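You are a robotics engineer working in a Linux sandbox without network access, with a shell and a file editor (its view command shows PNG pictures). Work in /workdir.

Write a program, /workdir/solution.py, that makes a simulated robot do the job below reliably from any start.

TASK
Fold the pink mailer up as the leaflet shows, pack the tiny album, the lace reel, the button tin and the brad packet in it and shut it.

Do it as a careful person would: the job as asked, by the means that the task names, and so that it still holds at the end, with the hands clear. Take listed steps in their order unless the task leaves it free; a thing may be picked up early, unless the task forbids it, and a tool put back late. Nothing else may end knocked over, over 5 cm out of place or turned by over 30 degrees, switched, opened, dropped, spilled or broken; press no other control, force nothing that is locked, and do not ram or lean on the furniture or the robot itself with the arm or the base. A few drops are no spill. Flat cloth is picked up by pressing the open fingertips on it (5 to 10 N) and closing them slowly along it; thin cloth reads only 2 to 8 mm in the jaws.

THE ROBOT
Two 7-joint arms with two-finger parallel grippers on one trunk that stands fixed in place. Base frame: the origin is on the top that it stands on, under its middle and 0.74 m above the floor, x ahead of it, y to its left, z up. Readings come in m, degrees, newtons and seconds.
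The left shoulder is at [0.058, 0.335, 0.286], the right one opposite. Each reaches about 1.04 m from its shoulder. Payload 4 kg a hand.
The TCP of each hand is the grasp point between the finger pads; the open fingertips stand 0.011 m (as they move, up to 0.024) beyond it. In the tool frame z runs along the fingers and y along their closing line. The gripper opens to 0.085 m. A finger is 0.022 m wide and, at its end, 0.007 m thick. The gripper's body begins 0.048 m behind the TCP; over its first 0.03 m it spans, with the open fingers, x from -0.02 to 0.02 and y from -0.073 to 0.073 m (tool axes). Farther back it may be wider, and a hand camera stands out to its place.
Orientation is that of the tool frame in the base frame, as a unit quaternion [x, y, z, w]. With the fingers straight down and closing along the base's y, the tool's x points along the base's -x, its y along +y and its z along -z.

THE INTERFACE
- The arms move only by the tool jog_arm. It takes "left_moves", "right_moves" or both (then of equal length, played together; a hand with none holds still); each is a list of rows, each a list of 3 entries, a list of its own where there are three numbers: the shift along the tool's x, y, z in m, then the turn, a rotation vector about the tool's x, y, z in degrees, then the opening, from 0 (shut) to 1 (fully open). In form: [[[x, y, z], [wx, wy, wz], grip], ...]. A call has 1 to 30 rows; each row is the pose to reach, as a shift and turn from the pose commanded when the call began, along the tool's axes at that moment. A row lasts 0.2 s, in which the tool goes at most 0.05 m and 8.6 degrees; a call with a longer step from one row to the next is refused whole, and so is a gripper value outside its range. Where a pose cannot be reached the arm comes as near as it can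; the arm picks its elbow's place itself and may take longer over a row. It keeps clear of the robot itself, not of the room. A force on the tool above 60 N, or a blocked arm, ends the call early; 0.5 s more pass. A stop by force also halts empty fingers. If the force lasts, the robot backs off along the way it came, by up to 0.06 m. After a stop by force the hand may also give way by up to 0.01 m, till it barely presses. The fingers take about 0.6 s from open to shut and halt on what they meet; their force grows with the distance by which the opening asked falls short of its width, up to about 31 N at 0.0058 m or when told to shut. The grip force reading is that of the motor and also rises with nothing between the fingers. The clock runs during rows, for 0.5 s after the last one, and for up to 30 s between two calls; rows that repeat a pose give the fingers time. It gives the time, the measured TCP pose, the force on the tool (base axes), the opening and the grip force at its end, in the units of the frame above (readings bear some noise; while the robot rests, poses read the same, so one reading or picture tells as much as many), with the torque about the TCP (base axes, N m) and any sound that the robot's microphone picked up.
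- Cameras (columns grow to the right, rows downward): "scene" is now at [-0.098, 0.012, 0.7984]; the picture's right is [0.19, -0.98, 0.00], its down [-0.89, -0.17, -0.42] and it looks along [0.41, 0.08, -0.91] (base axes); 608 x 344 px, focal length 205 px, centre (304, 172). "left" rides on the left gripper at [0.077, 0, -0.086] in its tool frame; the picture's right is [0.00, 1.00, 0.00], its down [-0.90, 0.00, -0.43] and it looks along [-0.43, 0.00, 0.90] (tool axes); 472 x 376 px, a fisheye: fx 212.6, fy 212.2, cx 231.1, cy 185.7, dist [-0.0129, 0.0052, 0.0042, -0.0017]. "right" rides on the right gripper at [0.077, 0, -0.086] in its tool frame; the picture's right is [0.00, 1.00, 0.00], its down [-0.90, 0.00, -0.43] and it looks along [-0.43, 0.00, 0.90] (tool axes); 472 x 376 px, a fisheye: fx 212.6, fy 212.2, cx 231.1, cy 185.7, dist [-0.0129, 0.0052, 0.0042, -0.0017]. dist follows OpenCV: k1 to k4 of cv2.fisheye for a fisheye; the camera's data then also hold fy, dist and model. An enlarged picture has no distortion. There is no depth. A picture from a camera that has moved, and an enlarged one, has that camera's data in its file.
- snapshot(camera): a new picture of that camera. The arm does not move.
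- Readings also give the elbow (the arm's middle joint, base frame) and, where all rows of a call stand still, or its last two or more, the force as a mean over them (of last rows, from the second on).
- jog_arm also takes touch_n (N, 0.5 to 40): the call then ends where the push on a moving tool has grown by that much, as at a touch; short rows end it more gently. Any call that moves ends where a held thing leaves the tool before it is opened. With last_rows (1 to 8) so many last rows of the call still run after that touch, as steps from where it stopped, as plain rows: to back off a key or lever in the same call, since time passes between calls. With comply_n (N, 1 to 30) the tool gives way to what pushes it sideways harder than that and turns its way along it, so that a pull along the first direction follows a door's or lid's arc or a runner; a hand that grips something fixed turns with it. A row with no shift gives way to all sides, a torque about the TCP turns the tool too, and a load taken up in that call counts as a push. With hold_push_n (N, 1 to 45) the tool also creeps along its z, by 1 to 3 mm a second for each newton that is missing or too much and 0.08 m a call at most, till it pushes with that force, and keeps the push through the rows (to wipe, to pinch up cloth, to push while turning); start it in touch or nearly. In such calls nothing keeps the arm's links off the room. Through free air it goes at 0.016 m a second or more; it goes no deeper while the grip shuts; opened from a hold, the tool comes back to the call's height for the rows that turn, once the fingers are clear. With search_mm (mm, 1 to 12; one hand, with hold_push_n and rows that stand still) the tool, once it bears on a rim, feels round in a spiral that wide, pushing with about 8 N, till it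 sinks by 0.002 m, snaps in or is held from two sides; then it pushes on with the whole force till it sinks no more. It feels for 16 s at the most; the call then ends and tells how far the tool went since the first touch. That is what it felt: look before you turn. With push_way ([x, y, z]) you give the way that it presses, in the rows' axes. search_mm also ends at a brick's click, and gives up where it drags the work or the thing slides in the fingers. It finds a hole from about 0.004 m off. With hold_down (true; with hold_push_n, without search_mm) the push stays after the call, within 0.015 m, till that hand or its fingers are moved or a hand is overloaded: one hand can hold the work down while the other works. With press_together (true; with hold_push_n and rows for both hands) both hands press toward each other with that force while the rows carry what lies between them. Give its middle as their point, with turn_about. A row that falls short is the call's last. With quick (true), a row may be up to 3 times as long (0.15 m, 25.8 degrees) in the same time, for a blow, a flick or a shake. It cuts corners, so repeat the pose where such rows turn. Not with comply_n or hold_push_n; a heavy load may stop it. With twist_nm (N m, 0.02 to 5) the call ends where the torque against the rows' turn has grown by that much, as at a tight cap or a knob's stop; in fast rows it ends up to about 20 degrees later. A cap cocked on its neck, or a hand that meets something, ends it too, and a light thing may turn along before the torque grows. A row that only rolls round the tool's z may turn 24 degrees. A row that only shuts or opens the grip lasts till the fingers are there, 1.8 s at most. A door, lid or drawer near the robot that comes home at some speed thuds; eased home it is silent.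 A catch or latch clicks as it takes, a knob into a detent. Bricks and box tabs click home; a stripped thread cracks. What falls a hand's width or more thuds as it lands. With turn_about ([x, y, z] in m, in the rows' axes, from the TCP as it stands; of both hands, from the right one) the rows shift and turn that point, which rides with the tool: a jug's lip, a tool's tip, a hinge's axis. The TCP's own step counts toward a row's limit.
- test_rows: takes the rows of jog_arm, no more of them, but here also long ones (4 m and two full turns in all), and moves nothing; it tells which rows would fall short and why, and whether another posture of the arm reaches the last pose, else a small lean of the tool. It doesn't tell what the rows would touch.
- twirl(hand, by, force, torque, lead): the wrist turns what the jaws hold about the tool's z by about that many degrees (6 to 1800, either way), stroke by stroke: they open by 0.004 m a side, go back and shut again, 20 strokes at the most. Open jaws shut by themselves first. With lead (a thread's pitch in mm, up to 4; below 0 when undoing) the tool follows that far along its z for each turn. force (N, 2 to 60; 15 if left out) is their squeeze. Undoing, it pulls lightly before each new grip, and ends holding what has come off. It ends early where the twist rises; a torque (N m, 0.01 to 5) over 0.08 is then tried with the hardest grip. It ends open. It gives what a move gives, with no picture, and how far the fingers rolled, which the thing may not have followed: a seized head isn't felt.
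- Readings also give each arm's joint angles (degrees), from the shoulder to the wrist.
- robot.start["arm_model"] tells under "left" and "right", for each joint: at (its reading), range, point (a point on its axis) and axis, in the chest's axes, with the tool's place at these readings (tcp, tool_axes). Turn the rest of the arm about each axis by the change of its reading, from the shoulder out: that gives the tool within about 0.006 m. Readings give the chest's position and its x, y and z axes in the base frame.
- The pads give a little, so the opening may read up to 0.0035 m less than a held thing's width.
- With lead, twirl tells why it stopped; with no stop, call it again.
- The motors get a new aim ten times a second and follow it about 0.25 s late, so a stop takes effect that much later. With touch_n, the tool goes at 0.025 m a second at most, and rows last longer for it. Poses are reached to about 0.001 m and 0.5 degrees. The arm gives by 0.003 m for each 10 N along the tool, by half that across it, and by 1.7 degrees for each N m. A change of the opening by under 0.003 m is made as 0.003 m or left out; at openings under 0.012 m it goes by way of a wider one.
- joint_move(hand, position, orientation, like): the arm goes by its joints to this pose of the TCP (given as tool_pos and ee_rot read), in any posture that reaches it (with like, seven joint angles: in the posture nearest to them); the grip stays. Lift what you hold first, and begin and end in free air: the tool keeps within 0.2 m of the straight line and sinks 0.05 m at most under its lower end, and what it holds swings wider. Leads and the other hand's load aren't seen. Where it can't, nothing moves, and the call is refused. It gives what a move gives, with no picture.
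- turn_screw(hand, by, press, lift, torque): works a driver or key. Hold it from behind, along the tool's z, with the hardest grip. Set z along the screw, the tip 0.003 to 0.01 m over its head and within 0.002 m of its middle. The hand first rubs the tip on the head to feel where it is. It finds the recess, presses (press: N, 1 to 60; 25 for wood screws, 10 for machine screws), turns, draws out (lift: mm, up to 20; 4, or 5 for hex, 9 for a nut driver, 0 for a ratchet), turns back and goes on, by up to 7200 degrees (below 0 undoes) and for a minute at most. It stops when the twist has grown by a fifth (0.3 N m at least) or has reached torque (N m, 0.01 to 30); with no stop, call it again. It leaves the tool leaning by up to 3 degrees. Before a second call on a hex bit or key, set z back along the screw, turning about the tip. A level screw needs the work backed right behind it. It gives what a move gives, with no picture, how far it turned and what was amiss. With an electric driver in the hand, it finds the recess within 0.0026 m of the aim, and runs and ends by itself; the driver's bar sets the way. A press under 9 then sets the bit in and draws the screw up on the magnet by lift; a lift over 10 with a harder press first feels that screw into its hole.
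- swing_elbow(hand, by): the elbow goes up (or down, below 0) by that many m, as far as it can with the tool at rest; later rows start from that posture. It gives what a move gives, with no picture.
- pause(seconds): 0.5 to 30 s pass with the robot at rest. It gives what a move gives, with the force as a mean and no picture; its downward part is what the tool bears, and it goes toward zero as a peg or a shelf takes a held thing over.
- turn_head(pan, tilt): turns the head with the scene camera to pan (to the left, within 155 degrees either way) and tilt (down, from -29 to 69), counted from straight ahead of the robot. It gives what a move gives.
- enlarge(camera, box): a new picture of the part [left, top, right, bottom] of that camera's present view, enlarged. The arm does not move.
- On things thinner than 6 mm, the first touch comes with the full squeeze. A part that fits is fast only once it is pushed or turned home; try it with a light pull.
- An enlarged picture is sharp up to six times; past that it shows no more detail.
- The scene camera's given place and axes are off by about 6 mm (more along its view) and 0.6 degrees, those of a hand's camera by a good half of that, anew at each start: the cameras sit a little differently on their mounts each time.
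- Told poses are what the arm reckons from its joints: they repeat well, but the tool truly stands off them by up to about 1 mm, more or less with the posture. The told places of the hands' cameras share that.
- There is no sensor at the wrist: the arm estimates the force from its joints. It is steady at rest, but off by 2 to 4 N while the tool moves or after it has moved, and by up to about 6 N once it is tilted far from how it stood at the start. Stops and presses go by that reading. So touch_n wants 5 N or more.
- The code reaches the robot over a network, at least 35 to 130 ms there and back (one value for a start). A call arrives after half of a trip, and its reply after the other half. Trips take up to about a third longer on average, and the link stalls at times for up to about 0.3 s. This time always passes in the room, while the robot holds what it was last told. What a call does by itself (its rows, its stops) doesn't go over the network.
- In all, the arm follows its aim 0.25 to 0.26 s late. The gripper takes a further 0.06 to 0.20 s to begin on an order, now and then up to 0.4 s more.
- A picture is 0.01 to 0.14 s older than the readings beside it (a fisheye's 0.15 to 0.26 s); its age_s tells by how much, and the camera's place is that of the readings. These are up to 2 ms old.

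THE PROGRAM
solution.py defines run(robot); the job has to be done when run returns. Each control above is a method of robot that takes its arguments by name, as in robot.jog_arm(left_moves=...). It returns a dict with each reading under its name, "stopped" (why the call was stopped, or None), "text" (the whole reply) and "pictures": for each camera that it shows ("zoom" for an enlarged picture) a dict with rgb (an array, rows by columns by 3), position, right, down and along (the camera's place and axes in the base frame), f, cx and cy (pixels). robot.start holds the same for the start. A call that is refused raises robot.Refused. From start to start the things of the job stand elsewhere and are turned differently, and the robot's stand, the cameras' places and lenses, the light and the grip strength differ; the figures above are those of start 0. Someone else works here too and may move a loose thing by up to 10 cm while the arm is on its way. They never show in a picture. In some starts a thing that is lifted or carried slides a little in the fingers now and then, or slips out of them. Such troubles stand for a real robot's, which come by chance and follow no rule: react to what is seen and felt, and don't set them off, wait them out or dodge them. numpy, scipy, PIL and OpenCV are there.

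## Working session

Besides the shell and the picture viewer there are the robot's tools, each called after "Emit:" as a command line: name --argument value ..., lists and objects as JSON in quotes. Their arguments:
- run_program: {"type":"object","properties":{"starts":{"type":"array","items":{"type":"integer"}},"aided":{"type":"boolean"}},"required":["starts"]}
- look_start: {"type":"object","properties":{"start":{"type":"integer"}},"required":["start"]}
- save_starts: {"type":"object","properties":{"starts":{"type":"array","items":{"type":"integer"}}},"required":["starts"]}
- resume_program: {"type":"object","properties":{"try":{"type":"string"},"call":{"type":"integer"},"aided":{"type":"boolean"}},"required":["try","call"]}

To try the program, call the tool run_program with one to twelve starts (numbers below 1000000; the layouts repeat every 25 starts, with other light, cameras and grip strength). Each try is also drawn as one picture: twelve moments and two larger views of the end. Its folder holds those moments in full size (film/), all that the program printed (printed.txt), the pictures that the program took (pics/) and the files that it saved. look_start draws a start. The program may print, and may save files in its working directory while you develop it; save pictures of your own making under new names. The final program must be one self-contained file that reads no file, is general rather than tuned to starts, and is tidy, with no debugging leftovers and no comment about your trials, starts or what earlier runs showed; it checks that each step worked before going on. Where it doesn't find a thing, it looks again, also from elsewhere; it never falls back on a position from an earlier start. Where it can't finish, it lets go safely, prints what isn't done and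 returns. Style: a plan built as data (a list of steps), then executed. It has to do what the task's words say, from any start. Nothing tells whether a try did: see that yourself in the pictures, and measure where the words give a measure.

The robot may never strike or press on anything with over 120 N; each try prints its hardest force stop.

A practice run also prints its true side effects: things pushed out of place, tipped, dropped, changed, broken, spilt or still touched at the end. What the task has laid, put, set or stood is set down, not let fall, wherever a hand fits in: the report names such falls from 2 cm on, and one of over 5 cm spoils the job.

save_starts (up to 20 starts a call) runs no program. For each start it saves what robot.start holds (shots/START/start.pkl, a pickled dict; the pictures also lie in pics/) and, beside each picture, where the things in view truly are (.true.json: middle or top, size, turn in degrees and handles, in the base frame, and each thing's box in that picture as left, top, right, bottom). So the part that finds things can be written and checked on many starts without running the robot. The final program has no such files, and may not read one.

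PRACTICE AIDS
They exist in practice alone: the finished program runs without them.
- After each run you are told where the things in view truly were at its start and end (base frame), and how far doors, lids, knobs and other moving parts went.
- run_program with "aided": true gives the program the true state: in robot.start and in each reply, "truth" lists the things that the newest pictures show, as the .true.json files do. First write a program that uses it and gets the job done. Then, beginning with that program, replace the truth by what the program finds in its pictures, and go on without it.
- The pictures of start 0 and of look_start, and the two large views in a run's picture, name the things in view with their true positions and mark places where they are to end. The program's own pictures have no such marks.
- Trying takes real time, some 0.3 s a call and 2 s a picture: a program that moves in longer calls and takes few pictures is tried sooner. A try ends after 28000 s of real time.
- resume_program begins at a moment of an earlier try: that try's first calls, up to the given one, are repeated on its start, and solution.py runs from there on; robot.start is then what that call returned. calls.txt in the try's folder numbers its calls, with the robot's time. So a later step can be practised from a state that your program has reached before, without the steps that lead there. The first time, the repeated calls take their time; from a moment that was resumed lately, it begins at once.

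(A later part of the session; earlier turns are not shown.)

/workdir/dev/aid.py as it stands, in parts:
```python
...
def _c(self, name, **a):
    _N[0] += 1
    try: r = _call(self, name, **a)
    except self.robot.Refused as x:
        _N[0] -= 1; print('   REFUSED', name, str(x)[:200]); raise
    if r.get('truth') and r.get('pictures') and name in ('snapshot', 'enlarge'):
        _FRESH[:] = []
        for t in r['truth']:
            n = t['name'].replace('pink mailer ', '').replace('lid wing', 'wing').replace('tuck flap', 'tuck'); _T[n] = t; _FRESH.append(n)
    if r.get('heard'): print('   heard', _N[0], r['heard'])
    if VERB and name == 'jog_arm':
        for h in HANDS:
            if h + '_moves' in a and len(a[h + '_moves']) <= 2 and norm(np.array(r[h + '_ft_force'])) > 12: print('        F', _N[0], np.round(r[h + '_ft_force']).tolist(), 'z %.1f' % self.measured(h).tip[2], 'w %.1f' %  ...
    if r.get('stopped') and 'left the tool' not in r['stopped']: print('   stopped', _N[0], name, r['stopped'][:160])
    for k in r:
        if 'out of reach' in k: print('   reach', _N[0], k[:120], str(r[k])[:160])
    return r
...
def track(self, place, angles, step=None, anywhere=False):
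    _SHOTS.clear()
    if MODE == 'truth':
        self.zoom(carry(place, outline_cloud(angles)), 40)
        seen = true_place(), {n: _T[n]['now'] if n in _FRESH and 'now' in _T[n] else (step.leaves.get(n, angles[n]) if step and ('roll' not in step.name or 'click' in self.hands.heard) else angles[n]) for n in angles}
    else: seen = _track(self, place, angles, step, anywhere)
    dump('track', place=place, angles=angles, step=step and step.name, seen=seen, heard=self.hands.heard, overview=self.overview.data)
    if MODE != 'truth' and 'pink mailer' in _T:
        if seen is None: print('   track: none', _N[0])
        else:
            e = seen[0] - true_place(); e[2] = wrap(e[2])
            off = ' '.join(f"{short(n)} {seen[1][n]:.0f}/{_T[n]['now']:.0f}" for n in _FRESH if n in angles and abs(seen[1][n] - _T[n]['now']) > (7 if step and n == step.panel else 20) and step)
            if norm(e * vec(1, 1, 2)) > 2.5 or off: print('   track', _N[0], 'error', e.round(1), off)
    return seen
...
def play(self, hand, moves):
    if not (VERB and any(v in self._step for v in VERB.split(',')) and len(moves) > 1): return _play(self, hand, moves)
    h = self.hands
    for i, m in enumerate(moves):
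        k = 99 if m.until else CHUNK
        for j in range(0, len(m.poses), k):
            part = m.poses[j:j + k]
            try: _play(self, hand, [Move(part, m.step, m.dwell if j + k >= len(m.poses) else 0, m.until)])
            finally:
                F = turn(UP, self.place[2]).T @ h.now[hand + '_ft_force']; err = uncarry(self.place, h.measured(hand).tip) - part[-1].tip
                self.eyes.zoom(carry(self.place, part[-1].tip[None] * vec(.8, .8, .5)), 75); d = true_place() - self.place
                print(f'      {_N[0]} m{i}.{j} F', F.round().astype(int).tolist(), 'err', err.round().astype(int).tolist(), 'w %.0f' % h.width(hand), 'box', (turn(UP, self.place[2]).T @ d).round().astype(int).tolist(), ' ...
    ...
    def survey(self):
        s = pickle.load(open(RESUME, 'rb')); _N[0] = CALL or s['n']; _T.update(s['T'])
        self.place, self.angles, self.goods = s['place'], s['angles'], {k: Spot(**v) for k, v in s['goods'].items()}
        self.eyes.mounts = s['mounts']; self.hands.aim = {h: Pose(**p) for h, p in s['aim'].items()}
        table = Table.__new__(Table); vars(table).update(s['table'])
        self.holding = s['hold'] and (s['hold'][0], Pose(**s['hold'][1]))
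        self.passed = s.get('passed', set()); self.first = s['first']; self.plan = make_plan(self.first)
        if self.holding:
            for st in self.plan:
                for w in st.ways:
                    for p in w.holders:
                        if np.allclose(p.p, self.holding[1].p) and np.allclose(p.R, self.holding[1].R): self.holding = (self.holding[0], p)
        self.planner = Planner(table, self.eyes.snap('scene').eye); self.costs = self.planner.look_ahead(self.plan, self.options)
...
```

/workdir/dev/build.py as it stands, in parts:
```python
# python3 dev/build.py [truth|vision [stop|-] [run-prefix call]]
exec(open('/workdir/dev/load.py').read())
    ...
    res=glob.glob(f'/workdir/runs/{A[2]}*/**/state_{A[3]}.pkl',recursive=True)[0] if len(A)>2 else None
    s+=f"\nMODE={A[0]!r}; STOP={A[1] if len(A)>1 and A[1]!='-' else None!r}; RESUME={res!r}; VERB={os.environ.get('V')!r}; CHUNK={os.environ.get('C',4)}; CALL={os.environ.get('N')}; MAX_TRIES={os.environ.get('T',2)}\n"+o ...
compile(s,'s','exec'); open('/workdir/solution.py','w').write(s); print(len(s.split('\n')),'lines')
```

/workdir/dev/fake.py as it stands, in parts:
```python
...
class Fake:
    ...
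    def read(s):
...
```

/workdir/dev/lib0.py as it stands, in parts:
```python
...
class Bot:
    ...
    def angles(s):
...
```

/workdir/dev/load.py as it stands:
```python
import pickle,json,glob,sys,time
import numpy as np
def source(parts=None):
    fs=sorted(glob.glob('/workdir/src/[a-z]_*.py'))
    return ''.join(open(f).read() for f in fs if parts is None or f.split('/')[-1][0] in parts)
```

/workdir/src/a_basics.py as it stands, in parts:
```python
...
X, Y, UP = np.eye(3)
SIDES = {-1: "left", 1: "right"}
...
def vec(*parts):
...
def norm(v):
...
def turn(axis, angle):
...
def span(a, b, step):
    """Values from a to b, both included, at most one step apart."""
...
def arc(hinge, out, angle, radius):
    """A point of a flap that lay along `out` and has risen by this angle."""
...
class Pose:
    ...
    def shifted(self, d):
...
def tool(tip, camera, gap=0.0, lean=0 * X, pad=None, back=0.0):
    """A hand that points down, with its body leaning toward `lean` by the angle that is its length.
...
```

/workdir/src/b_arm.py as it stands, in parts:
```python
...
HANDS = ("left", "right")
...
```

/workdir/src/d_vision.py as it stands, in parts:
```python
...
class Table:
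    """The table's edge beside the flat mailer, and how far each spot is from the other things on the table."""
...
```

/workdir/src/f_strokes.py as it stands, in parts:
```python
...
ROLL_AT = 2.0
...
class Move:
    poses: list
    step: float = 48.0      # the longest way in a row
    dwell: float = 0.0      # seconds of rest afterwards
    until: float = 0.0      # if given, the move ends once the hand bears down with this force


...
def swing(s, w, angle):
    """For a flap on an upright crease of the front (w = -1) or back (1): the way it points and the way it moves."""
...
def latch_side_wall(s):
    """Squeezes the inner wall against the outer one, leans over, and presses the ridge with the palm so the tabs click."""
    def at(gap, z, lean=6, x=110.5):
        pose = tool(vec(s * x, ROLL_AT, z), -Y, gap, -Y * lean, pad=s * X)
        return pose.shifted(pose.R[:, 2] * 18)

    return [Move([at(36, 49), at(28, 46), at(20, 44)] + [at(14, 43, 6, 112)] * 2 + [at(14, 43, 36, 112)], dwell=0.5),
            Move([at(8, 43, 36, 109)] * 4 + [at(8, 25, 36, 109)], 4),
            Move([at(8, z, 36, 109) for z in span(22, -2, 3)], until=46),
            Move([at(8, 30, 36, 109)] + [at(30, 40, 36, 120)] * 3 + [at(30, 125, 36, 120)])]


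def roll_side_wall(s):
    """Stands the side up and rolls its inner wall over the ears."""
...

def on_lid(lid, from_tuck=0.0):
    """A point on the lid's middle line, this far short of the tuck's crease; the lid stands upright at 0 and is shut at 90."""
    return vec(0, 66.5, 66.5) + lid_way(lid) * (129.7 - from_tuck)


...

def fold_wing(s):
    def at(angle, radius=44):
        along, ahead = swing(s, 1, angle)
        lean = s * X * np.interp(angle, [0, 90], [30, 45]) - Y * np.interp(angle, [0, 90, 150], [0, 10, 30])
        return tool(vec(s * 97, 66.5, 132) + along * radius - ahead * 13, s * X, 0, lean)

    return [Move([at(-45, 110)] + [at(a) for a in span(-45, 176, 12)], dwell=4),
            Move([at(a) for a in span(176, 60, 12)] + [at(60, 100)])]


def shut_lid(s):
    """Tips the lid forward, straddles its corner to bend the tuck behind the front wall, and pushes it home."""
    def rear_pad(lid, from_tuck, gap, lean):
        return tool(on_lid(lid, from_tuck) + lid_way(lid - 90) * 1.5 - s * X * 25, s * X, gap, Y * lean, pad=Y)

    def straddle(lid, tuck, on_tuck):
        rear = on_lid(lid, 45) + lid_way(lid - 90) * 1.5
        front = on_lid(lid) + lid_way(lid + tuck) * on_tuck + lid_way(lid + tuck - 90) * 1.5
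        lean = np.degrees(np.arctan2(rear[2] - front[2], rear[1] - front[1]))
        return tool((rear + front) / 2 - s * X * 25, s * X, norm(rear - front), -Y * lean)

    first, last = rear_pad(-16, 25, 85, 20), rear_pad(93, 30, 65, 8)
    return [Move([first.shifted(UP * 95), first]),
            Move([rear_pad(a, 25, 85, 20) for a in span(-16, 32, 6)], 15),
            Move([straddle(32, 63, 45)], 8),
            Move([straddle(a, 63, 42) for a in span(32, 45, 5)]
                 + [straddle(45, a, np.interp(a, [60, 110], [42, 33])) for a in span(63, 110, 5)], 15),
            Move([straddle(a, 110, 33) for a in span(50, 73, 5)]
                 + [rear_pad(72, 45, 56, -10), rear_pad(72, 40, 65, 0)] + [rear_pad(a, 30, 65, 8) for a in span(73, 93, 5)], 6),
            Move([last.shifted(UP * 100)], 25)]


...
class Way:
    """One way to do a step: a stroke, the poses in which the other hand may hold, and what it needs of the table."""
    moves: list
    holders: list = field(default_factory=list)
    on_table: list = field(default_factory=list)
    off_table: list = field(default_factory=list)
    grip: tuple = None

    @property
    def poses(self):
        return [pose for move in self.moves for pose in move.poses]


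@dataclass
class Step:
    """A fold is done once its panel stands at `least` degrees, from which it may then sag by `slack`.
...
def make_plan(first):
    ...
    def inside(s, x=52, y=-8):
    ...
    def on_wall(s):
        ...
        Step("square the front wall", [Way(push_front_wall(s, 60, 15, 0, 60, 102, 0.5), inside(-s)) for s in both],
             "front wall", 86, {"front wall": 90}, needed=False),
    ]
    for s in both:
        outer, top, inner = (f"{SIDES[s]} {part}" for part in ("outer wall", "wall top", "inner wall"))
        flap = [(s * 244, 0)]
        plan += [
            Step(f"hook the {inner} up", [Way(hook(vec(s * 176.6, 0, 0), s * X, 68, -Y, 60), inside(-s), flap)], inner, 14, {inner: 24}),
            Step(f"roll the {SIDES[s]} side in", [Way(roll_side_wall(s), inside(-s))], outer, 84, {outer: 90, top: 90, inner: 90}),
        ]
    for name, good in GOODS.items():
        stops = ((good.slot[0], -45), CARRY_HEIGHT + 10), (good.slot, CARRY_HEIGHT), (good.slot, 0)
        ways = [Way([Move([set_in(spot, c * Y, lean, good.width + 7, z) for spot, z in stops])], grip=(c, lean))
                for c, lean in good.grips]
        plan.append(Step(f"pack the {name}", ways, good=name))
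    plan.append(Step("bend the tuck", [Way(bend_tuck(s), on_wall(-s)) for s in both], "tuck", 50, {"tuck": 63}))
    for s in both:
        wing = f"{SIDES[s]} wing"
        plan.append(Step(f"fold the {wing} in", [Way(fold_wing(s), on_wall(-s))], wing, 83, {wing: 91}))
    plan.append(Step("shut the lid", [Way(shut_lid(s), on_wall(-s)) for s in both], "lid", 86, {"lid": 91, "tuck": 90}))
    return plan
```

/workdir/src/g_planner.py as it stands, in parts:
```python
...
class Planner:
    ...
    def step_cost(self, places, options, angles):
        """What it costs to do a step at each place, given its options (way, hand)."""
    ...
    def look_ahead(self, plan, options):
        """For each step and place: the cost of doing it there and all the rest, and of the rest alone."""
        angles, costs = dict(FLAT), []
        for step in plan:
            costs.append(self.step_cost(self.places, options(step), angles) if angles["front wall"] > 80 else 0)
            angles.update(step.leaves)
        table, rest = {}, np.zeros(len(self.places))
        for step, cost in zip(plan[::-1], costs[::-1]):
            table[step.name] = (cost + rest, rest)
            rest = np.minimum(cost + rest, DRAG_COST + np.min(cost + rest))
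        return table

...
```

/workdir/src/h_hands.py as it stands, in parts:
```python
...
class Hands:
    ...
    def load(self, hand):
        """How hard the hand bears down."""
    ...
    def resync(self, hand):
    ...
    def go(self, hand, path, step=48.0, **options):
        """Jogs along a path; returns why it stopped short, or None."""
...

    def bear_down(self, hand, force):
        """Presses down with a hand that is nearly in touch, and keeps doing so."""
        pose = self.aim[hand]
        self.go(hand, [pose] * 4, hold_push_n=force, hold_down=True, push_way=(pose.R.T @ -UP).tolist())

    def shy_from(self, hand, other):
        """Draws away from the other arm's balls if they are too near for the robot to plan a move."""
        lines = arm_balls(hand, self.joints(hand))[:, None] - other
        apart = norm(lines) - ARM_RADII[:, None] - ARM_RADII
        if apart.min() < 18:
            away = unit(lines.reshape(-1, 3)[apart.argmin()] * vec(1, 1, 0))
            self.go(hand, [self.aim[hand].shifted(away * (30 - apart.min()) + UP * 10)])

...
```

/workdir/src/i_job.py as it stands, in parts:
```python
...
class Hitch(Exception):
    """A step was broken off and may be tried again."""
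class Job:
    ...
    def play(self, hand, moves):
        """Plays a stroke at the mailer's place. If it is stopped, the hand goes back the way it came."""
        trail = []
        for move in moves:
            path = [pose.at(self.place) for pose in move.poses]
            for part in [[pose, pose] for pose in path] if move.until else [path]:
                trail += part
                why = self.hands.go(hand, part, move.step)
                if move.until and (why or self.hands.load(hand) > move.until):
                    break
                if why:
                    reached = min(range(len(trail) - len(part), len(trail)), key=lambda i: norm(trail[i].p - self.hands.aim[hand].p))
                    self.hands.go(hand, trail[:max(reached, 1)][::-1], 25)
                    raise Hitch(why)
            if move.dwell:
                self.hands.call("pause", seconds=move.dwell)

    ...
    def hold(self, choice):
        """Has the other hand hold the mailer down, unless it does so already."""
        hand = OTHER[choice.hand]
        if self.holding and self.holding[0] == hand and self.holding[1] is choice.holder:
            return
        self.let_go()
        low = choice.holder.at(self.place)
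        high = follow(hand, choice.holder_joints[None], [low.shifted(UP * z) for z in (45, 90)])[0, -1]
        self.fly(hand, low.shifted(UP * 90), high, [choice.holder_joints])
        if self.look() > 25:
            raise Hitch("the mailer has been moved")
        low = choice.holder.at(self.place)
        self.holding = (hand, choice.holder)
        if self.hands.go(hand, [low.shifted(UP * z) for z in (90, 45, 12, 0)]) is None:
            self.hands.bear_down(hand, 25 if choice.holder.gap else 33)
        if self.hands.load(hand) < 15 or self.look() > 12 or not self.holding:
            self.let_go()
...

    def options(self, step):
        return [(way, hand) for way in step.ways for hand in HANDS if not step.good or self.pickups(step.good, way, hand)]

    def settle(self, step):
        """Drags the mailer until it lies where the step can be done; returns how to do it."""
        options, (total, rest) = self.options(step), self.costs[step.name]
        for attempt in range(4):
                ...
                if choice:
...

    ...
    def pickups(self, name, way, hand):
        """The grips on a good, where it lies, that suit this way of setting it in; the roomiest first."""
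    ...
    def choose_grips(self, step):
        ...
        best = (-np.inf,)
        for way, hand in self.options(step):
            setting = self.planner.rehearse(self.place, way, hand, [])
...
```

Emit:
resume_program --try "078_start21" --call 147 --aided true

```text
start 21: the program ran to its end; ended at 429 s after 33 calls; force stops 0; side effects: swap box is still touched; picture: runs/080_start21/film.png
truly, at the start (base frame, m): pink mailer middle [0.358, -0.247, 0.002], turned 144.0 degrees; tiny album middle [0.344, 0.155, 0.014], turned 118.0 degrees; pink mailer inside top [0.355, -0.25, 0.003], turned 144.0 degrees; lace reel middle [0.308, 0.232, 0.014], turned 115.0 degrees; button tin middle [0.435, 0.197, 0.014], turned 107.0 degrees; brad packet middle [0.4, 0.271, 0.013], turned 111.0 degrees; pink mailer left front ear middle [0.524, -0.248, 0.002], turned to -0.0 degrees (shut 90.0, open 0.0); pink mailer front wall middle [0.416, -0.167, 0.002], turned to 0.0 degrees (shut 90.0, open 0.0); pink mailer left outer wall middle [0.471, -0.33, 0.002], turned to 0.0 degrees (shut 90.0, open 0.0); pink mailer left wall top middle [0.5, -0.352, 0.002], turned to 0.0 degrees (shut 90.0, open 0.0); pink mailer left inner wall middle [0.528, -0.373, 0.002], turned to 0.0 degrees (shut 90.0, open 0.0); wooden goods platter middle [0.372, 0.212, 0.005], turned 115.0 degrees; pink mailer left back ear middle [0.408, -0.405, 0.002], turned to 0.0 degrees (shut 90.0, open 0.0); pink mailer right front ear middle [0.307, -0.088, 0.002], turned to -0.0 degrees (shut 90.0, open 0.0); pink mailer back wall middle [0.299, -0.326, 0.002], turned to -0.0 degrees (shut 90.0, open 0.0); pink mailer right outer wall middle [0.244, -0.163, 0.002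], turned to 0.0 degrees (shut 90.0, open 0.0)
truly, at the end (base frame, m): pink mailer middle [0.477, -0.321, 0.002], turned -80.0 degrees; tiny album middle [0.344, 0.155, 0.014], turned 118.0 degrees; pink mailer inside top [0.481, -0.321, 0.003], turned -80.0 degrees; lace reel middle [0.308, 0.232, 0.014], turned 115.0 degrees; button tin middle [0.435, 0.197, 0.014], turned 107.0 degrees; brad packet middle [0.4, 0.271, 0.013], turned 111.0 degrees; pink mailer right front ear middle [0.458, -0.433, 0.034], turned to 87.1 degrees (shut 90.0, open 0.0); pink mailer right back ear middle [0.532, -0.421, 0.034], turned to 84.8 degrees (shut 90.0, open 0.0); pink mailer front wall middle [0.41, -0.333, 0.034], turned to 88.2 degrees (shut 90.0, open 0.0); pink mailer right outer wall middle [0.501, -0.46, 0.002], turned to 0.1 degrees (shut 90.0, open 0.0); pink mailer back wall middle [0.544, -0.31, 0.034], turned to 88.0 degrees (shut 90.0, open 0.0); pink mailer right wall top middle [0.507, -0.496, 0.002], turned to -0.3 degrees (shut 90.0, open 0.0); pink mailer lid middle [0.547, -0.309, 0.131], turned to 0.3 degrees (shut 90.0, open 0.0); pink mailer right lid wing middle [0.567, -0.429, 0.133], turned to 0.1 degrees (shut 90.0, open 0.0); pink mailer left inner wall middle [0.46, -0.221, 0.035], turned to 92.9 degrees (shut 90.0, open 0.0); pink mailer right inner wall middle [0.513, -0.531, 0.002], turned to 0.3 degrees (shut 90.0, open 0.0)
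truly, parts that move: pink mailer left front ear turns from 90 (shut) to 0 (open) degrees: -0 at the start, -0 to 90 on the way, 89.6 at the end; pink mailer front wall turns from 90 (shut) to 0 (open) degrees: 0 at the start, 0 to 88.2 on the way, 88.2 at the end; pink mailer left outer wall turns from 90 (shut) to 0 (open) degrees: 0 at the start, 0 to 90.4 on the way, 89.6 at the end; pink mailer left wall top turns from 90 (shut) to 0 (open) degrees: 0 at the start, -0.1 to 87.5 on the way, 86.4 at the end; pink mailer left inner wall turns from 90 (shut) to 0 (open) degrees: 0 at the start, 0 to 123.3 on the way, 92.9 at the end; pink mailer left back ear turns from 90 (shut) to 0 (open) degrees: 0 at the start, 0 to 90 on the way, 89.6 at the end; pink mailer right front ear turns from 90 (shut) to 0 (open) degrees: -0 at the start, -0 to 87.1 on the way, 87.1 at the end; pink mailer back wall turns from 90 (shut) to 0 (open) degrees: -0 at the start, -0 to 88 on the way, 88 at the end
      153 m0.0 F [0, -1, -1] err [1, 0, 0] w 0 box [0, 0, 0] fw=88 bw=80 liw=22 rfe=87 rbe=85
      155 m1.0 F [-1, 0, -2] err [-1, 0, 1] w 0 box [0, 0, 0] fw=88 bw=80 lbe=85 low=34 lwt=9 liw=42 rfe=87 rbe=85
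      157 m1.8 F [-1, 0, 0] err [1, -1, 0] w 0 box [0, 0, 0] fw=88 bw=80 lbe=88 low=83 lwt=10 liw=43 rfe=87 rbe=85
      159 m2.0 F [2, 0, 2] err [0, 0, 1] w 46 box [0, 0, 0] fw=88 bw=81 lfe=90 lbe=89 low=89 lwt=14 liw=122 rfe=87 rbe=85
      162 m3.0 F [4, -3, 0] err [3, -2, 1] w 14 box [0, 3, -1] fw=88 bw=82 lfe=90 lbe=90 low=90 lwt=50 liw=122 rfe=87 rbe=85
      164 m4.0 F [-2, -4, 8] err [1, 0, 8] w 10 box [0, 3, -1] fw=88 bw=83 lfe=90 lbe=90 low=90 lwt=59 liw=120 rfe=87 rbe=85
        F 165 [-6.0, 3.0, 14.0] z 18.4 w 9.6 
        F 166 [-6.0, 5.0, 17.0] z 18.1 w 9.6 
        F 167 [-8.0, 7.0, 21.0] z 17.7 w 10.0 
        F 168 [-8.0, 6.0, 24.0] z 17.2 w 10.0 
        F 169 [-9.0, 7.0, 28.0] z 16.3 w 10.4 
   heard 170 click, click
      175 m5.0 F [-1, -1, 5] err [0, 0, 32] w 10 box [1, 3, -1] fw=88 bw=88 lfe=90 lbe=90 low=90 lwt=88 liw=93 rfe=87 rbe=85
      177 m6.0 F [1, 0, -1] err [0, 0, 0] w 30 box [1, 3, -1] fw=88 bw=88 lfe=90 low=90 lwt=86 liw=93 rfe=87 rbe=85
#148 t=429 rlsi L41 w0 -> 90 moved [3, 0, -1] fw=88 bw=88 liw=93 rfe=87 rbe=85
stopped for the test
```

```bash
cd /workdir; ls runs/078_start13/pics/*.png | tail -22 | xargs -n1 basename | tr '\n' ' '; grep -n "stopped" runs/078_start13/printed.txt | cut -c1-200; sed -n '310,345p' runs/078_start13/calls.txt | tr '\n' ';'; python3 - <<'E'
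import pickle
f=open('/workdir/runs/078_start13/log.pkl','rb'); L=[]
while True:
    try: L.append(pickle.load(f))
    except EOFError: break
for e in L[-12:]:
    T=e['all_truth']; print(e['kind'],e.get('step'),[s['n'] for s in e['shots']], e['shots'][-1]['place'].round(), {k:round(T[k]['now']) for k in ('lid','tuck','left wing','right wing','back wall')})
E
```

```text
292_scene.png 293_zoom.png 296_scene.png 297_zoom.png 304_zoom.png 310_zoom.png 311_scene.png 312_zoom.png 315_scene.png 316_zoom.png 324_zoom.png 331_zoom.png 332_scene.png 333_zoom.png 336_zoom.png 339_zoom.png 347_zoom.png 356_zoom.png 362_zoom.png 365_zoom.png 372_zoom.png 378_zoom.png 310 671.2 s enlarge;311 672.8 s joint_move;312 675.9 s joint_move;313 679.2 s joint_move;314 680.4 s jog_arm;315 685.3 s jog_arm;316 689.9 s pause;317 693.2 s jog_arm;318 697.6 s joint_move;319 697.6 s enlarge;320 699.4 s jog_arm;321 702.8 s joint_move;322 705.9 s joint_move;323 707.1 s jog_arm;324 707.2 s enlarge;325 708.6 s jog_arm;326 710.0 s jog_arm;327 710.0 s enlarge;328 712.1 s joint_move;329 718.0 s joint_move;330 719.1 s jog_arm;331 724.2 s jog_arm;332 728.7 s pause;333 731.9 s jog_arm;334 732.0 s enlarge;335 734.5 s joint_move;336 739.5 s jog_arm;337 744.1 s pause;338 748.0 s jog_arm;339 748.1 s enlarge;340 749.5 s jog_arm;341 752.8 s joint_move;342 755.9 s joint_move;343 759.0 s joint_move;goods None [280, 281] [ 436. -391.  -81.] {'lid': 0, 'tuck': -1, 'left wing': 1, 'right wing': 0, 'back wall': 89}
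track None [289] [ 436. -391.  -81.] {'lid': 0, 'tuck': -1, 'left wing': 1, 'right wing': 0, 'back wall': 89}
track None [295] [ 436. -391.  -81.] {'lid': 0, 'tuck': -1, 'left wing': 1, 'right wing': 0, 'back wall': 89}
goods None [296, 297] [ 436. -391.  -81.] {'lid': 0, 'tuck': -1, 'left wing': 1, 'right wing': 0, 'back wall': 89}
track None [300] [ 436. -391.  -81.] {'lid': 0, 'tuck': -1, 'left wing': 1, 'right wing': 0, 'back wall': 89}
track None [303] [ 436. -391.  -81.] {'lid': 0, 'tuck': -1, 'left wing': 1, 'right wing': 0, 'back wall': 89}
track bend the tuck [310] [ 438. -391.  -81.] {'lid': 0, 'tuck': -1, 'left wing': -6, 'right wing': 0, 'back wall': 89}
track fold the left wing in [319] [ 437. -391.  -81.] {'lid': -1, 'tuck': 63, 'left wing': -6, 'right wing': 0, 'back wall': 89}
track None [324] [ 437. -391.  -81.] {'lid': -1, 'tuck': 63, 'left wing': 92, 'right wing': 0, 'back wall': 89}
track None [327] [ 438. -392.  -81.] {'lid': -1, 'tuck': 63, 'left wing': 92, 'right wing': 0, 'back wall': 89}
track fold the right wing in [334] [ 430. -397.  -86.] {'lid': -1, 'tuck': 63, 'left wing': 92, 'right wing': 13, 'back wall': 89}
track fold the right wing in [339] [ 433. -398.  -86.] {'lid': -1, 'tuck': 63, 'left wing': 92, 'right wing': 6, 'back wall': 89}
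```

```bash
cd /workdir; python3 sheet.py 078_start13 '347_zoom,356_zoom,362_zoom,365_zoom,372_zoom,378_zoom' ':' 3 0.9
```

```text
runs/078_start13 6
```

View /workdir/pics/s.png

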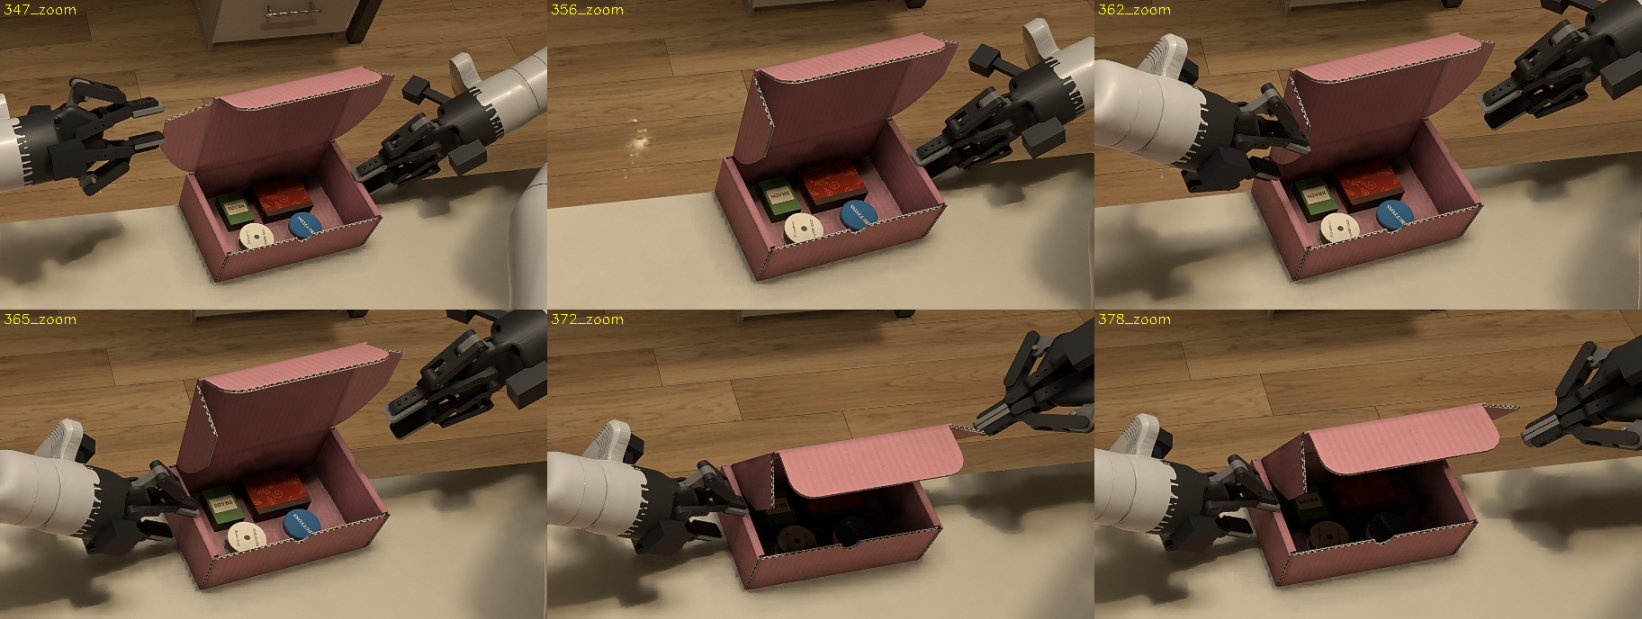

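```bash
cd /workdir; python3 - <<'E'
p='src/f_strokes.py'; s=open(p).read()
a=s.index('def fold_wing'); b=s.index('def shut_lid')
s=s[:a]+'''def fold_wing(s, lid):
    """Pushes low down and far out, so that the wing's crease yields before the lid's; the lid still gives a little."""
    def at(angle, beyond=0):
        along, ahead = swing(s, 1, angle)
        radius, height = np.interp(angle, [0, 90, 130], [49, 46, 44]) + beyond, np.interp(angle, [60, 130], [44, 55])
        tipped = turn(X, lid + np.interp(angle, [0, 30, 70, 110], [0, 8, 8, 0]))
        lean = s * X * np.interp(angle, [0, 90], [30, 45]) - Y * np.interp(angle, [0, 90, 150], [0, 10 + lid / 2, 30 + lid / 2])
        return tool(vec(s * 97, 66.5, 66.5) + tipped @ (UP * height + along * radius - ahead * 13), s * X, 0, lean)

    return [Move([at(-45, 65)] + [at(a) for a in span(-45, 176, 12)], dwell=4),
            Move([at(a) for a in span(176, 60, 12)] + [at(60, 55)])]


'''+s[b:]
s=s.replace('''def on_lid(lid''','''def reroll_side_wall(s):
    """For a side that has sprung open again: the outer finger stands it up, then the inner one sweeps the inner wall down."""
    def at(angle, lean, gap):
        return tool(arc(vec(s * 110, ROLL_AT, 0), s * X, angle, 56), -Y, gap, s * X * lean - Y * 6, pad=s * X)

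    states = ((25, 55, 85), (60, 42, 85), (90, 25, 70), (90, 0, 44))
    outside = at(*states[0]).shifted(s * X * 30)
    return [Move([outside.shifted(UP * 80), outside]), Move([at(*state) for state in states], 12)] + latch_side_wall(s)


def on_lid(lid''',1)
s=s.replace('''    """One way to do a step: a stroke, the poses in which the other hand may hold, and what it needs of the table."""''','''    """One way to do a step: a stroke, the poses in which the other hand may hold, and what it needs of the table.

    `when` names a panel and the range of its angle that the stroke is made for.
    """''')
s=s.replace('''    grip: tuple = None

''','''    grip: tuple = None
    when: tuple = ("floor", -1, 1)

    def suits(self, angles):
        panel, low, high = self.when
        return low <= angles[panel] < high

''')
s=s.replace('''            Step(f"roll the {SIDES[s]} side in", [Way(roll_side_wall(s), inside(-s))], outer, 84, {outer: 90, top: 90, inner: 90}),''','''            Step(f"roll the {SIDES[s]} side in",
                 [Way(roll_side_wall(s), inside(-s), when=(outer, -90, 28)), Way(reroll_side_wall(s), inside(-s), when=(outer, 28, 180))],
                 outer, 84, {outer: 90, top: 90, inner: 90}),''')
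s=s.replace('''        plan.append(Step(f"fold the {wing} in", [Way(fold_wing(s), on_wall(-s))], wing, 83, {wing: 91}))''','''        ways = [Way(fold_wing(s, lid), on_wall(-s), when=("lid", low, high)) for lid, low, high in ((0, -90, 8), (15, 8, 22), (29, 22, 180))]
        plan.append(Step(f"fold the {wing} in", ways, wing, 83, {wing: 91}))''')
open(p,'w').write(s)
p='src/g_planner.py'; s=open(p).read()
s=s.replace("self.step_cost(self.places, options(step), angles)","self.step_cost(self.places, options(step, angles), angles)")
open(p,'w').write(s)
p='src/i_job.py'; s=open(p).read()
s=s.replace('''    def options(self, step):
        return [(way, hand) for way in step.ways for hand in HANDS if not step.good or self.pickups(step.good, way, hand)]''','''    def options(self, step, angles):
        return [(way, hand) for way in step.ways for hand in HANDS
                if way.suits(angles) and (not step.good or self.pickups(step.good, way, hand))]''')
s=s.replace("self.options(step), self.costs","self.options(step, self.angles), self.costs").replace("in self.options(step):","in self.options(step, self.angles):")
open(p,'w').write(s)
p='dev/aid.py'; s=open(p).read()
s=s.replace("""step.leaves.get(n, angles[n]) if step and ('roll' not in step.name or 'click' in self.hands.heard) else angles[n]) for n in angles}""","""step.leaves.get(n, angles[n]) if step and ('roll' not in step.name or 'click' in self.hands.heard) else (dict(zip(step.leaves, (52, 37, 70))).get(n, angles[n]) if step else angles[n])) for n in angles}""")
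s=s.replace("""        table = Table.__new__(Table)""","""        self.angles.update(SET)
        table = Table.__new__(Table)""")
open(p,'w').write(s)
p='dev/build.py'; s=open(p).read()
s=s.replace("CALL={","SET={os.environ.get('SET',{})}; CALL={")
open(p,'w').write(s)
E
SET="{'left outer wall':52,'left wall top':37,'left inner wall':70}" V=roll C=1 T=1 N=176 python3 dev/build.py truth 1 078_start21 176
```

```text
1788 lines
```

Emit:
resume_program --try "078_start21" --call 176 --aided true

```text
start 21: the program ran to its end; ended at 475 s after 62 calls; force stops 0; side effects: swap box is still touched; picture: runs/081_start21/film.png
truly, at the start (base frame, m): pink mailer middle [0.358, -0.247, 0.002], turned 144.0 degrees; tiny album middle [0.344, 0.155, 0.014], turned 118.0 degrees; pink mailer inside top [0.355, -0.25, 0.003], turned 144.0 degrees; lace reel middle [0.308, 0.232, 0.014], turned 115.0 degrees; button tin middle [0.435, 0.197, 0.014], turned 107.0 degrees; brad packet middle [0.4, 0.271, 0.013], turned 111.0 degrees; pink mailer left front ear middle [0.524, -0.248, 0.002], turned to -0.0 degrees (shut 90.0, open 0.0); pink mailer front wall middle [0.416, -0.167, 0.002], turned to 0.0 degrees (shut 90.0, open 0.0); pink mailer left outer wall middle [0.471, -0.33, 0.002], turned to 0.0 degrees (shut 90.0, open 0.0); pink mailer left wall top middle [0.5, -0.352, 0.002], turned to 0.0 degrees (shut 90.0, open 0.0); pink mailer left inner wall middle [0.528, -0.373, 0.002], turned to 0.0 degrees (shut 90.0, open 0.0); wooden goods platter middle [0.372, 0.212, 0.005], turned 115.0 degrees; pink mailer left back ear middle [0.408, -0.405, 0.002], turned to 0.0 degrees (shut 90.0, open 0.0); pink mailer right front ear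 middle [0.307, -0.088, 0.002], turned to -0.0 degrees (shut 90.0, open 0.0); pink mailer back wall middle [0.299, -0.326, 0.002], turned to -0.0 degrees (shut 90.0, open 0.0); pink mailer right outer wall middle [0.244, -0.163, 0.002], turned to 0.0 degrees (shut 90.0, open 0.0)
truly, at the end (base frame, m): pink mailer middle [0.482, -0.322, 0.002], turned -83.0 degrees; tiny album middle [0.344, 0.155, 0.014], turned 118.0 degrees; pink mailer inside top [0.486, -0.321, 0.003], turned -83.0 degrees; lace reel middle [0.308, 0.232, 0.014], turned 115.0 degrees; button tin middle [0.435, 0.197, 0.014], turned 107.0 degrees; brad packet middle [0.4, 0.271, 0.013], turned 111.0 degrees; pink mailer right front ear middle [0.458, -0.432, 0.034], turned to 87.0 degrees (shut 90.0, open 0.0); pink mailer right back ear middle [0.533, -0.424, 0.034], turned to 84.7 degrees (shut 90.0, open 0.0); pink mailer front wall middle [0.415, -0.33, 0.034], turned to 88.2 degrees (shut 90.0, open 0.0); pink mailer right outer wall middle [0.5, -0.461, 0.002], turned to 0.1 degrees (shut 90.0, open 0.0); pink mailer back wall middle [0.549, -0.313, 0.034], turned to 88.0 degrees (shut 90.0, open 0.0); pink mailer right wall top middle [0.504, -0.497, 0.002], turned to -0.3 degrees (shut 90.0, open 0.0); pink mailer lid middle [0.552, -0.313, 0.131], turned to 0.3 degrees (shut 90.0, open 0.0); pink mailer right lid wing middle [0.567, -0.433, 0.133], turned to 0.1 degrees (shut 90.0, open 0.0); pink mailer left inner wall middle [0.469, -0.221, 0.035], turned to 95.4 degrees (shut 90.0, open 0.0); pink mailer right inner wall middle [0.509, -0.532, 0.002], turned to 0.3 degrees (shut 90.0, open 0.0)
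truly, parts that move: pink mailer left front ear turns from 90 (shut) to 0 (open) degrees: -0 at the start, -0 to 90 on the way, 89.6 at the end; pink mailer front wall turns from 90 (shut) to 0 (open) degrees: 0 at the start, 0 to 88.2 on the way, 88.2 at the end; pink mailer left outer wall turns from 90 (shut) to 0 (open) degrees: 0 at the start, 0 to 90.4 on the way, 89.6 at the end; pink mailer left wall top turns from 90 (shut) to 0 (open) degrees: 0 at the start, -0.1 to 85.2 on the way, 84 at the end; pink mailer left inner wall turns from 90 (shut) to 0 (open) degrees: 0 at the start, 0 to 123.5 on the way, 95.4 at the end; pink mailer left back ear turns from 90 (shut) to 0 (open) degrees: 0 at the start, 0 to 90 on the way, 89.6 at the end; pink mailer right front ear turns from 90 (shut) to 0 (open) degrees: -0 at the start, -0 to 87.1 on the way, 87 at the end; pink mailer back wall turns from 90 (shut) to 0 (open) degrees: -0 at the start, -0 to 88 on the way, 88 at the end
 lwt=38 liw=70 rfe=87 rbe=85
      192 m1.3 F [-1, -1, 0] err [0, 0, 1] w 45 box [0, 1, 0] fw=88 bw=84 lfe=90 lbe=90 low=90 lwt=41 liw=73 rfe=87 rbe=85
      194 m2.0 F [0, 1, -1] err [0, 0, 0] w 36 box [0, 1, 0] fw=88 bw=84 lfe=89 lbe=89 low=88 lwt=53 liw=93 rfe=87 rbe=85
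      196 m2.1 F [0, 0, 1] err [0, 0, 1] w 27 box [0, 1, 0] fw=88 bw=84 lfe=90 lbe=90 low=89 lwt=55 liw=101 rfe=87 rbe=85
      198 m2.2 F [2, -1, -1] err [0, -1, 0] w 21 box [0, 1, 0] fw=88 bw=84 lfe=90 lbe=90 low=89 lwt=58 liw=108 rfe=87 rbe=85
      200 m2.3 F [3, -1, 0] err [0, 0, 0] w 14 box [0, 1, 0] fw=88 bw=84 lfe=90 lbe=90 low=90 lwt=59 liw=116 rfe=87 rbe=85
      202 m2.4 F [2, -2, 0] err [0, 0, 0] w 14 box [0, 1, 0] fw=88 bw=84 lfe=90 lbe=90 low=90 lwt=59 liw=116 rfe=87 rbe=85
      205 m2.5 F [3, 0, 0] err [0, 0, 0] w 14 box [0, 1, 0] fw=88 bw=84 lfe=90 lbe=90 low=90 lwt=61 liw=115 rfe=87 rbe=85
      207 m3.0 F [2, 0, -1] err [0, 0, 0] w 9 box [0, 1, 0] fw=88 bw=84 lfe=90 lbe=90 low=90 lwt=61 liw=118 rfe=87 rbe=85
      209 m3.1 F [2, 0, -1] err [0, 0, 0] w 9 box [0, 1, 0] fw=88 bw=84 lfe=90 lbe=90 low=90 lwt=61 liw=118 rfe=87 rbe=85
      211 m3.2 F [2, 0, -1] err [0, 0, 0] w 9 box [0, 1, 0] fw=88 bw=84 lfe=90 lbe=90 low=90 lwt=61 liw=118 rfe=87 rbe=85
      213 m3.3 F [2, 0, -1] err [0, 0, 0] w 9 box [0, 1, 0] fw=88 bw=84 lfe=90 lbe=90 low=90 lwt=61 liw=118 rfe=87 rbe=85
      216 m3.4 F [-4, -2, 10] err [0, 1, 8] w 9 box [0, 1, 0] fw=88 bw=84 lfe=90 lbe=90 low=90 lwt=69 liw=111 rfe=87 rbe=85
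        F 217 [-3.0, 5.0, 14.0] z 17.5 w 9.6 
        F 218 [-4.0, 6.0, 16.0] z 17.0 w 10.0 
        F 219 [-5.0, 8.0, 20.0] z 16.2 w 10.0 
   heard 220 click, click
      225 m4.0 F [-3, -2, 2] err [0, 1, 32] w 10 box [0, 1, 0] fw=88 bw=88 lfe=90 lbe=90 low=90 lwt=85 liw=95 rfe=87 rbe=85
      227 m5.0 F [-1, -1, 2] err [0, 1, 1] w 10 box [0, 1, 0] fw=88 bw=88 lfe=90 lbe=90 low=90 lwt=85 liw=95 rfe=87 rbe=85
      229 m5.1 F [0, -1, -1] err [1, 1, -1] w 30 box [0, 1, 0] fw=88 bw=88 lfe=90 lbe=90 low=90 lwt=84 liw=95 rfe=87 rbe=85
      231 m5.2 F [0, -1, -1] err [1, 1, 0] w 30 box [0, 1, 0] fw=88 bw=88 lfe=90 lbe=90 low=90 lwt=84 liw=95 rfe=87 rbe=85
      233 m5.3 F [0, -1, -1] err [1, 1, 0] w 30 box [0, 1, 0] fw=88 bw=88 lfe=90 lbe=90 low=90 lwt=84 liw=95 rfe=87 rbe=85
      235 m5.4 F [0, 0, -2] err [0, -1, -1] w 30 box [0, 1, 0] fw=88 bw=88 lfe=90 low=90 lwt=84 liw=95 rfe=87 rbe=85
#177 t=475 rlsi L32 w1 -> 90 moved [1, 0, 0] fw=88 bw=88 liw=95 rfe=87 rbe=85
stopped for the test
```

```bash
cd /workdir; python3 - <<'E'
p='src/f_strokes.py'; s=open(p).read()
s=s.replace('''    until: float = 0.0      # if given, the move ends once the hand bears down with this force''','''    press: float = 0.0      # if given, the hand then bears down with this force''')
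s=s.replace('''            Move([at(8, 43, 36, 109)] * 4 + [at(8, 25, 36, 109)], 4),
            Move([at(8, z, 36, 109) for z in span(22, -2, 3)], until=46),
''','''            Move([at(8, 43, 36, 109)] * 4 + [at(8, 27, 36, 109)], 4, press=44),
''')
open(p,'w').write(s)
p='src/h_hands.py'; s=open(p).read()
a=s.index('    def bear_down'); b=s.index('    def shy_from')
s=s[:a]+'''    def bear_down(self, hand, force, rows, stay):
        """Presses down with a hand that is nearly in touch, and keeps doing so if it is to stay."""
        pose = self.aim[hand]
        self.go(hand, [pose] * rows, hold_push_n=force, hold_down=stay, push_way=(pose.R.T @ -UP).tolist())
        self.resync(hand)

'''+s[b:]
open(p,'w').write(s)
p='src/i_job.py'; s=open(p).read()
a=s.index('            for part in [[pose, pose]'); b=s.index('            if move.dwell:')
s=s[:a]+'''            trail += path
            why = self.hands.go(hand, path, move.step)
            if why:
                reached = min(range(len(trail) - len(path), len(trail)), key=lambda i: norm(trail[i].p - self.hands.aim[hand].p))
                self.hands.go(hand, trail[:max(reached, 1)][::-1], 25)
                raise Hitch(why)
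            if move.press:
                self.hands.bear_down(hand, move.press, 12, False)
'''+s[b:]
s=s.replace("self.hands.bear_down(hand, 25 if choice.holder.gap else 33)","self.hands.bear_down(hand, 25 if choice.holder.gap else 33, 4, True)")
open(p,'w').write(s)
p='dev/aid.py'; s=open(p).read()
s=s.replace("k = 99 if m.until else CHUNK","k = 99 if m.press else CHUNK").replace("m.until)","m.press)")
s=s.replace("len(a[h + '_moves']) <= 2 and","(len(a[h + '_moves']) <= 2 or 'hold_push_n' in a) and")
open(p,'w').write(s)
E
grep -n "until" src/* dev/aid.py dev/fake.py; V=roll C=8 T=1 N=147 python3 dev/build.py truth 1 078_start21 147
```

```text
src/i_job.py:45:        """Does the first step that isn't done, until there is none."""
src/i_job.py:169:        """Drags the mailer until it lies where the step can be done; returns how to do it."""
1787 lines
```

Emit:
resume_program --try "078_start21" --call 147 --aided true

```text
start 21: the program ran to its end; ended at 424 s after 26 calls; force stops 0; side effects: swap box is still touched; picture: runs/082_start21/film.png
truly, at the start (base frame, m): pink mailer middle [0.358, -0.247, 0.002], turned 144.0 degrees; tiny album middle [0.344, 0.155, 0.014], turned 118.0 degrees; pink mailer inside top [0.355, -0.25, 0.003], turned 144.0 degrees; lace reel middle [0.308, 0.232, 0.014], turned 115.0 degrees; button tin middle [0.435, 0.197, 0.014], turned 107.0 degrees; brad packet middle [0.4, 0.271, 0.013], turned 111.0 degrees; pink mailer left front ear middle [0.524, -0.248, 0.002], turned to -0.0 degrees (shut 90.0, open 0.0); pink mailer front wall middle [0.416, -0.167, 0.002], turned to 0.0 degrees (shut 90.0, open 0.0); pink mailer left outer wall middle [0.471, -0.33, 0.002], turned to 0.0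 degrees (shut 90.0, open 0.0); pink mailer left wall top middle [0.5, -0.352, 0.002], turned to 0.0 degrees (shut 90.0, open 0.0); pink mailer left inner wall middle [0.528, -0.373, 0.002], turned to 0.0 degrees (shut 90.0, open 0.0); wooden goods platter middle [0.372, 0.212, 0.005], turned 115.0 degrees; pink mailer left back ear middle [0.408, -0.405, 0.002], turned to 0.0 degrees (shut 90.0, open 0.0); pink mailer right front ear middle [0.307, -0.088, 0.002], turned to -0.0 degrees (shut 90.0, open 0.0); pink mailer back wall middle [0.299, -0.326, 0.002], turned to -0.0 degrees (shut 90.0, open 0.0); pink mailer right outer wall middle [0.244, -0.163, 0.002], turned to 0.0 degrees (shut 90.0, open 0.0)
truly, at the end (base frame, m): pink mailer middle [0.476, -0.321, 0.002], turned -80.0 degrees; tiny album middle [0.344, 0.155, 0.014], turned 118.0 degrees; pink mailer inside top [0.48, -0.321, 0.003], turned -80.0 degrees; lace reel middle [0.308, 0.232, 0.014], turned 115.0 degrees; button tin middle [0.435, 0.197, 0.014], turned 107.0 degrees; brad packet middle [0.4, 0.271, 0.013], turned 111.0 degrees; pink mailer right front ear middle [0.458, -0.433, 0.034], turned to 87.1 degrees (shut 90.0, open 0.0); pink mailer right back ear middle [0.532, -0.421, 0.034], turned to 84.8 degrees (shut 90.0, open 0.0); pink mailer front wall middle [0.41, -0.333, 0.034], turned to 88.1 degrees (shut 90.0, open 0.0); pink mailer right outer wall middle [0.501, -0.46, 0.002], turned to 0.1 degrees (shut 90.0, open 0.0); pink mailer back wall middle [0.543, -0.309, 0.034], turned to 88.0 degrees (shut 90.0, open 0.0); pink mailer right wall top middle [0.507, -0.495, 0.002], turned to -0.3 degrees (shut 90.0, open 0.0); pink mailer lid middle [0.546, -0.309, 0.131], turned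 to 0.3 degrees (shut 90.0, open 0.0); pink mailer right lid wing middle [0.567, -0.428, 0.133], turned to 0.1 degrees (shut 90.0, open 0.0); pink mailer left inner wall middle [0.459, -0.221, 0.036], turned to 101.5 degrees (shut 90.0, open 0.0); pink mailer right inner wall middle [0.513, -0.53, 0.002], turned to 0.3 degrees (shut 90.0, open 0.0)
truly, parts that move: pink mailer left front ear turns from 90 (shut) to 0 (open) degrees: -0 at the start, -0 to 90 on the way, 89.6 at the end; pink mailer front wall turns from 90 (shut) to 0 (open) degrees: 0 at the start, 0 to 88.1 on the way, 88.1 at the end; pink mailer left outer wall turns from 90 (shut) to 0 (open) degrees: 0 at the start, 0 to 90.5 on the way, 89.7 at the end; pink mailer left wall top turns from 90 (shut) to 0 (open) degrees: 0 at the start, -0.1 to 78.6 on the way, 77.7 at the end; pink mailer left inner wall turns from 90 (shut) to 0 (open) degrees: 0 at the start, 0 to 125 on the way, 101.5 at the end; pink mailer left back ear turns from 90 (shut) to 0 (open) degrees: 0 at the start, 0 to 90 on the way, 89.8 at the end; pink mailer right front ear turns from 90 (shut) to 0 (open) degrees: -0 at the start, -0 to 87.1 on the way, 87.1 at the end; pink mailer back wall turns from 90 (shut) to 0 (open) degrees: -0 at the start, -0 to 88 on the way, 88 at the end
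      153 m0.0 F [0, -1, -2] err [0, 0, -1] w 0 box [0, 0, 0] fw=88 bw=80 liw=22 rfe=87 rbe=85
      155 m1.0 F [-2, 0, -2] err [0, -1, 1] w 0 box [0, 0, 0] fw=88 bw=80 lbe=85 low=35 lwt=9 liw=42 rfe=87 rbe=85
      157 m1.8 F [0, -1, 1] err [0, 0, 0] w 0 box [0, 0, 0] fw=88 bw=80 lbe=88 low=82 lwt=10 liw=44 rfe=87 rbe=85
      159 m2.0 F [2, 2, 2] err [1, 0, 1] w 47 box [0, 0, 0] fw=88 bw=81 lfe=90 lbe=89 low=89 lwt=13 liw=123 rfe=87 rbe=85
      162 m3.0 F [1, -3, 1] err [1, -2, 0] w 11 box [0, 3, -1] fw=88 bw=82 lfe=90 lbe=90 low=90 lwt=53 liw=125 rfe=87 rbe=85
   heard 166 click, click
        F 167 [-7.0, 6.0, 16.0] z 16.5 w 9.6 
      168 m4.0 F [-8, -6, 16] err [0, 0, 4] w 10 box [0, 2, -1] fw=88 bw=88 lfe=90 lbe=90 low=90 lwt=79 liw=102 rfe=87 rbe=85
      170 m5.0 F [1, -1, -2] err [0, -1, -11] w 30 box [0, 2, -1] fw=88 bw=88 lfe=90 low=90 lwt=78 liw=102 rfe=87 rbe=85
#148 t=424 rlsi L39 w0 -> 90 moved [3, 0, -1] fw=88 bw=88 liw=102 rfe=87 rbe=85
stopped for the test
```

```bash
cd /workdir; python3 - <<'E'
p='src/f_strokes.py'; s=open(p).read()
s=s.replace('''Move([at(8, 30, 36, 109)] + [at(30, 40, 36, 120)] * 3 + [at(30, 125, 36, 120)])]''','''Move([at(8, 44, 36, 109)] + [at(30, 52, 36, 120)] * 3 + [at(30, 140, 36, 120)])]''')
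open(p,'w').write(s)
p='src/i_job.py'; s=open(p).read()
s=s.replace('''            if move.press:
                self.hands.bear_down(hand, move.press, 12, False)
''','''            # The click of a tab ends a press early, so a second one follows.
            for _ in range(2 if move.press else 0):
                self.hands.bear_down(hand, move.press, 12, False)
''')
open(p,'w').write(s)
E
V=roll C=8 T=1 N=147 python3 dev/build.py truth 1 078_start21 147
```

```text
1788 lines
```

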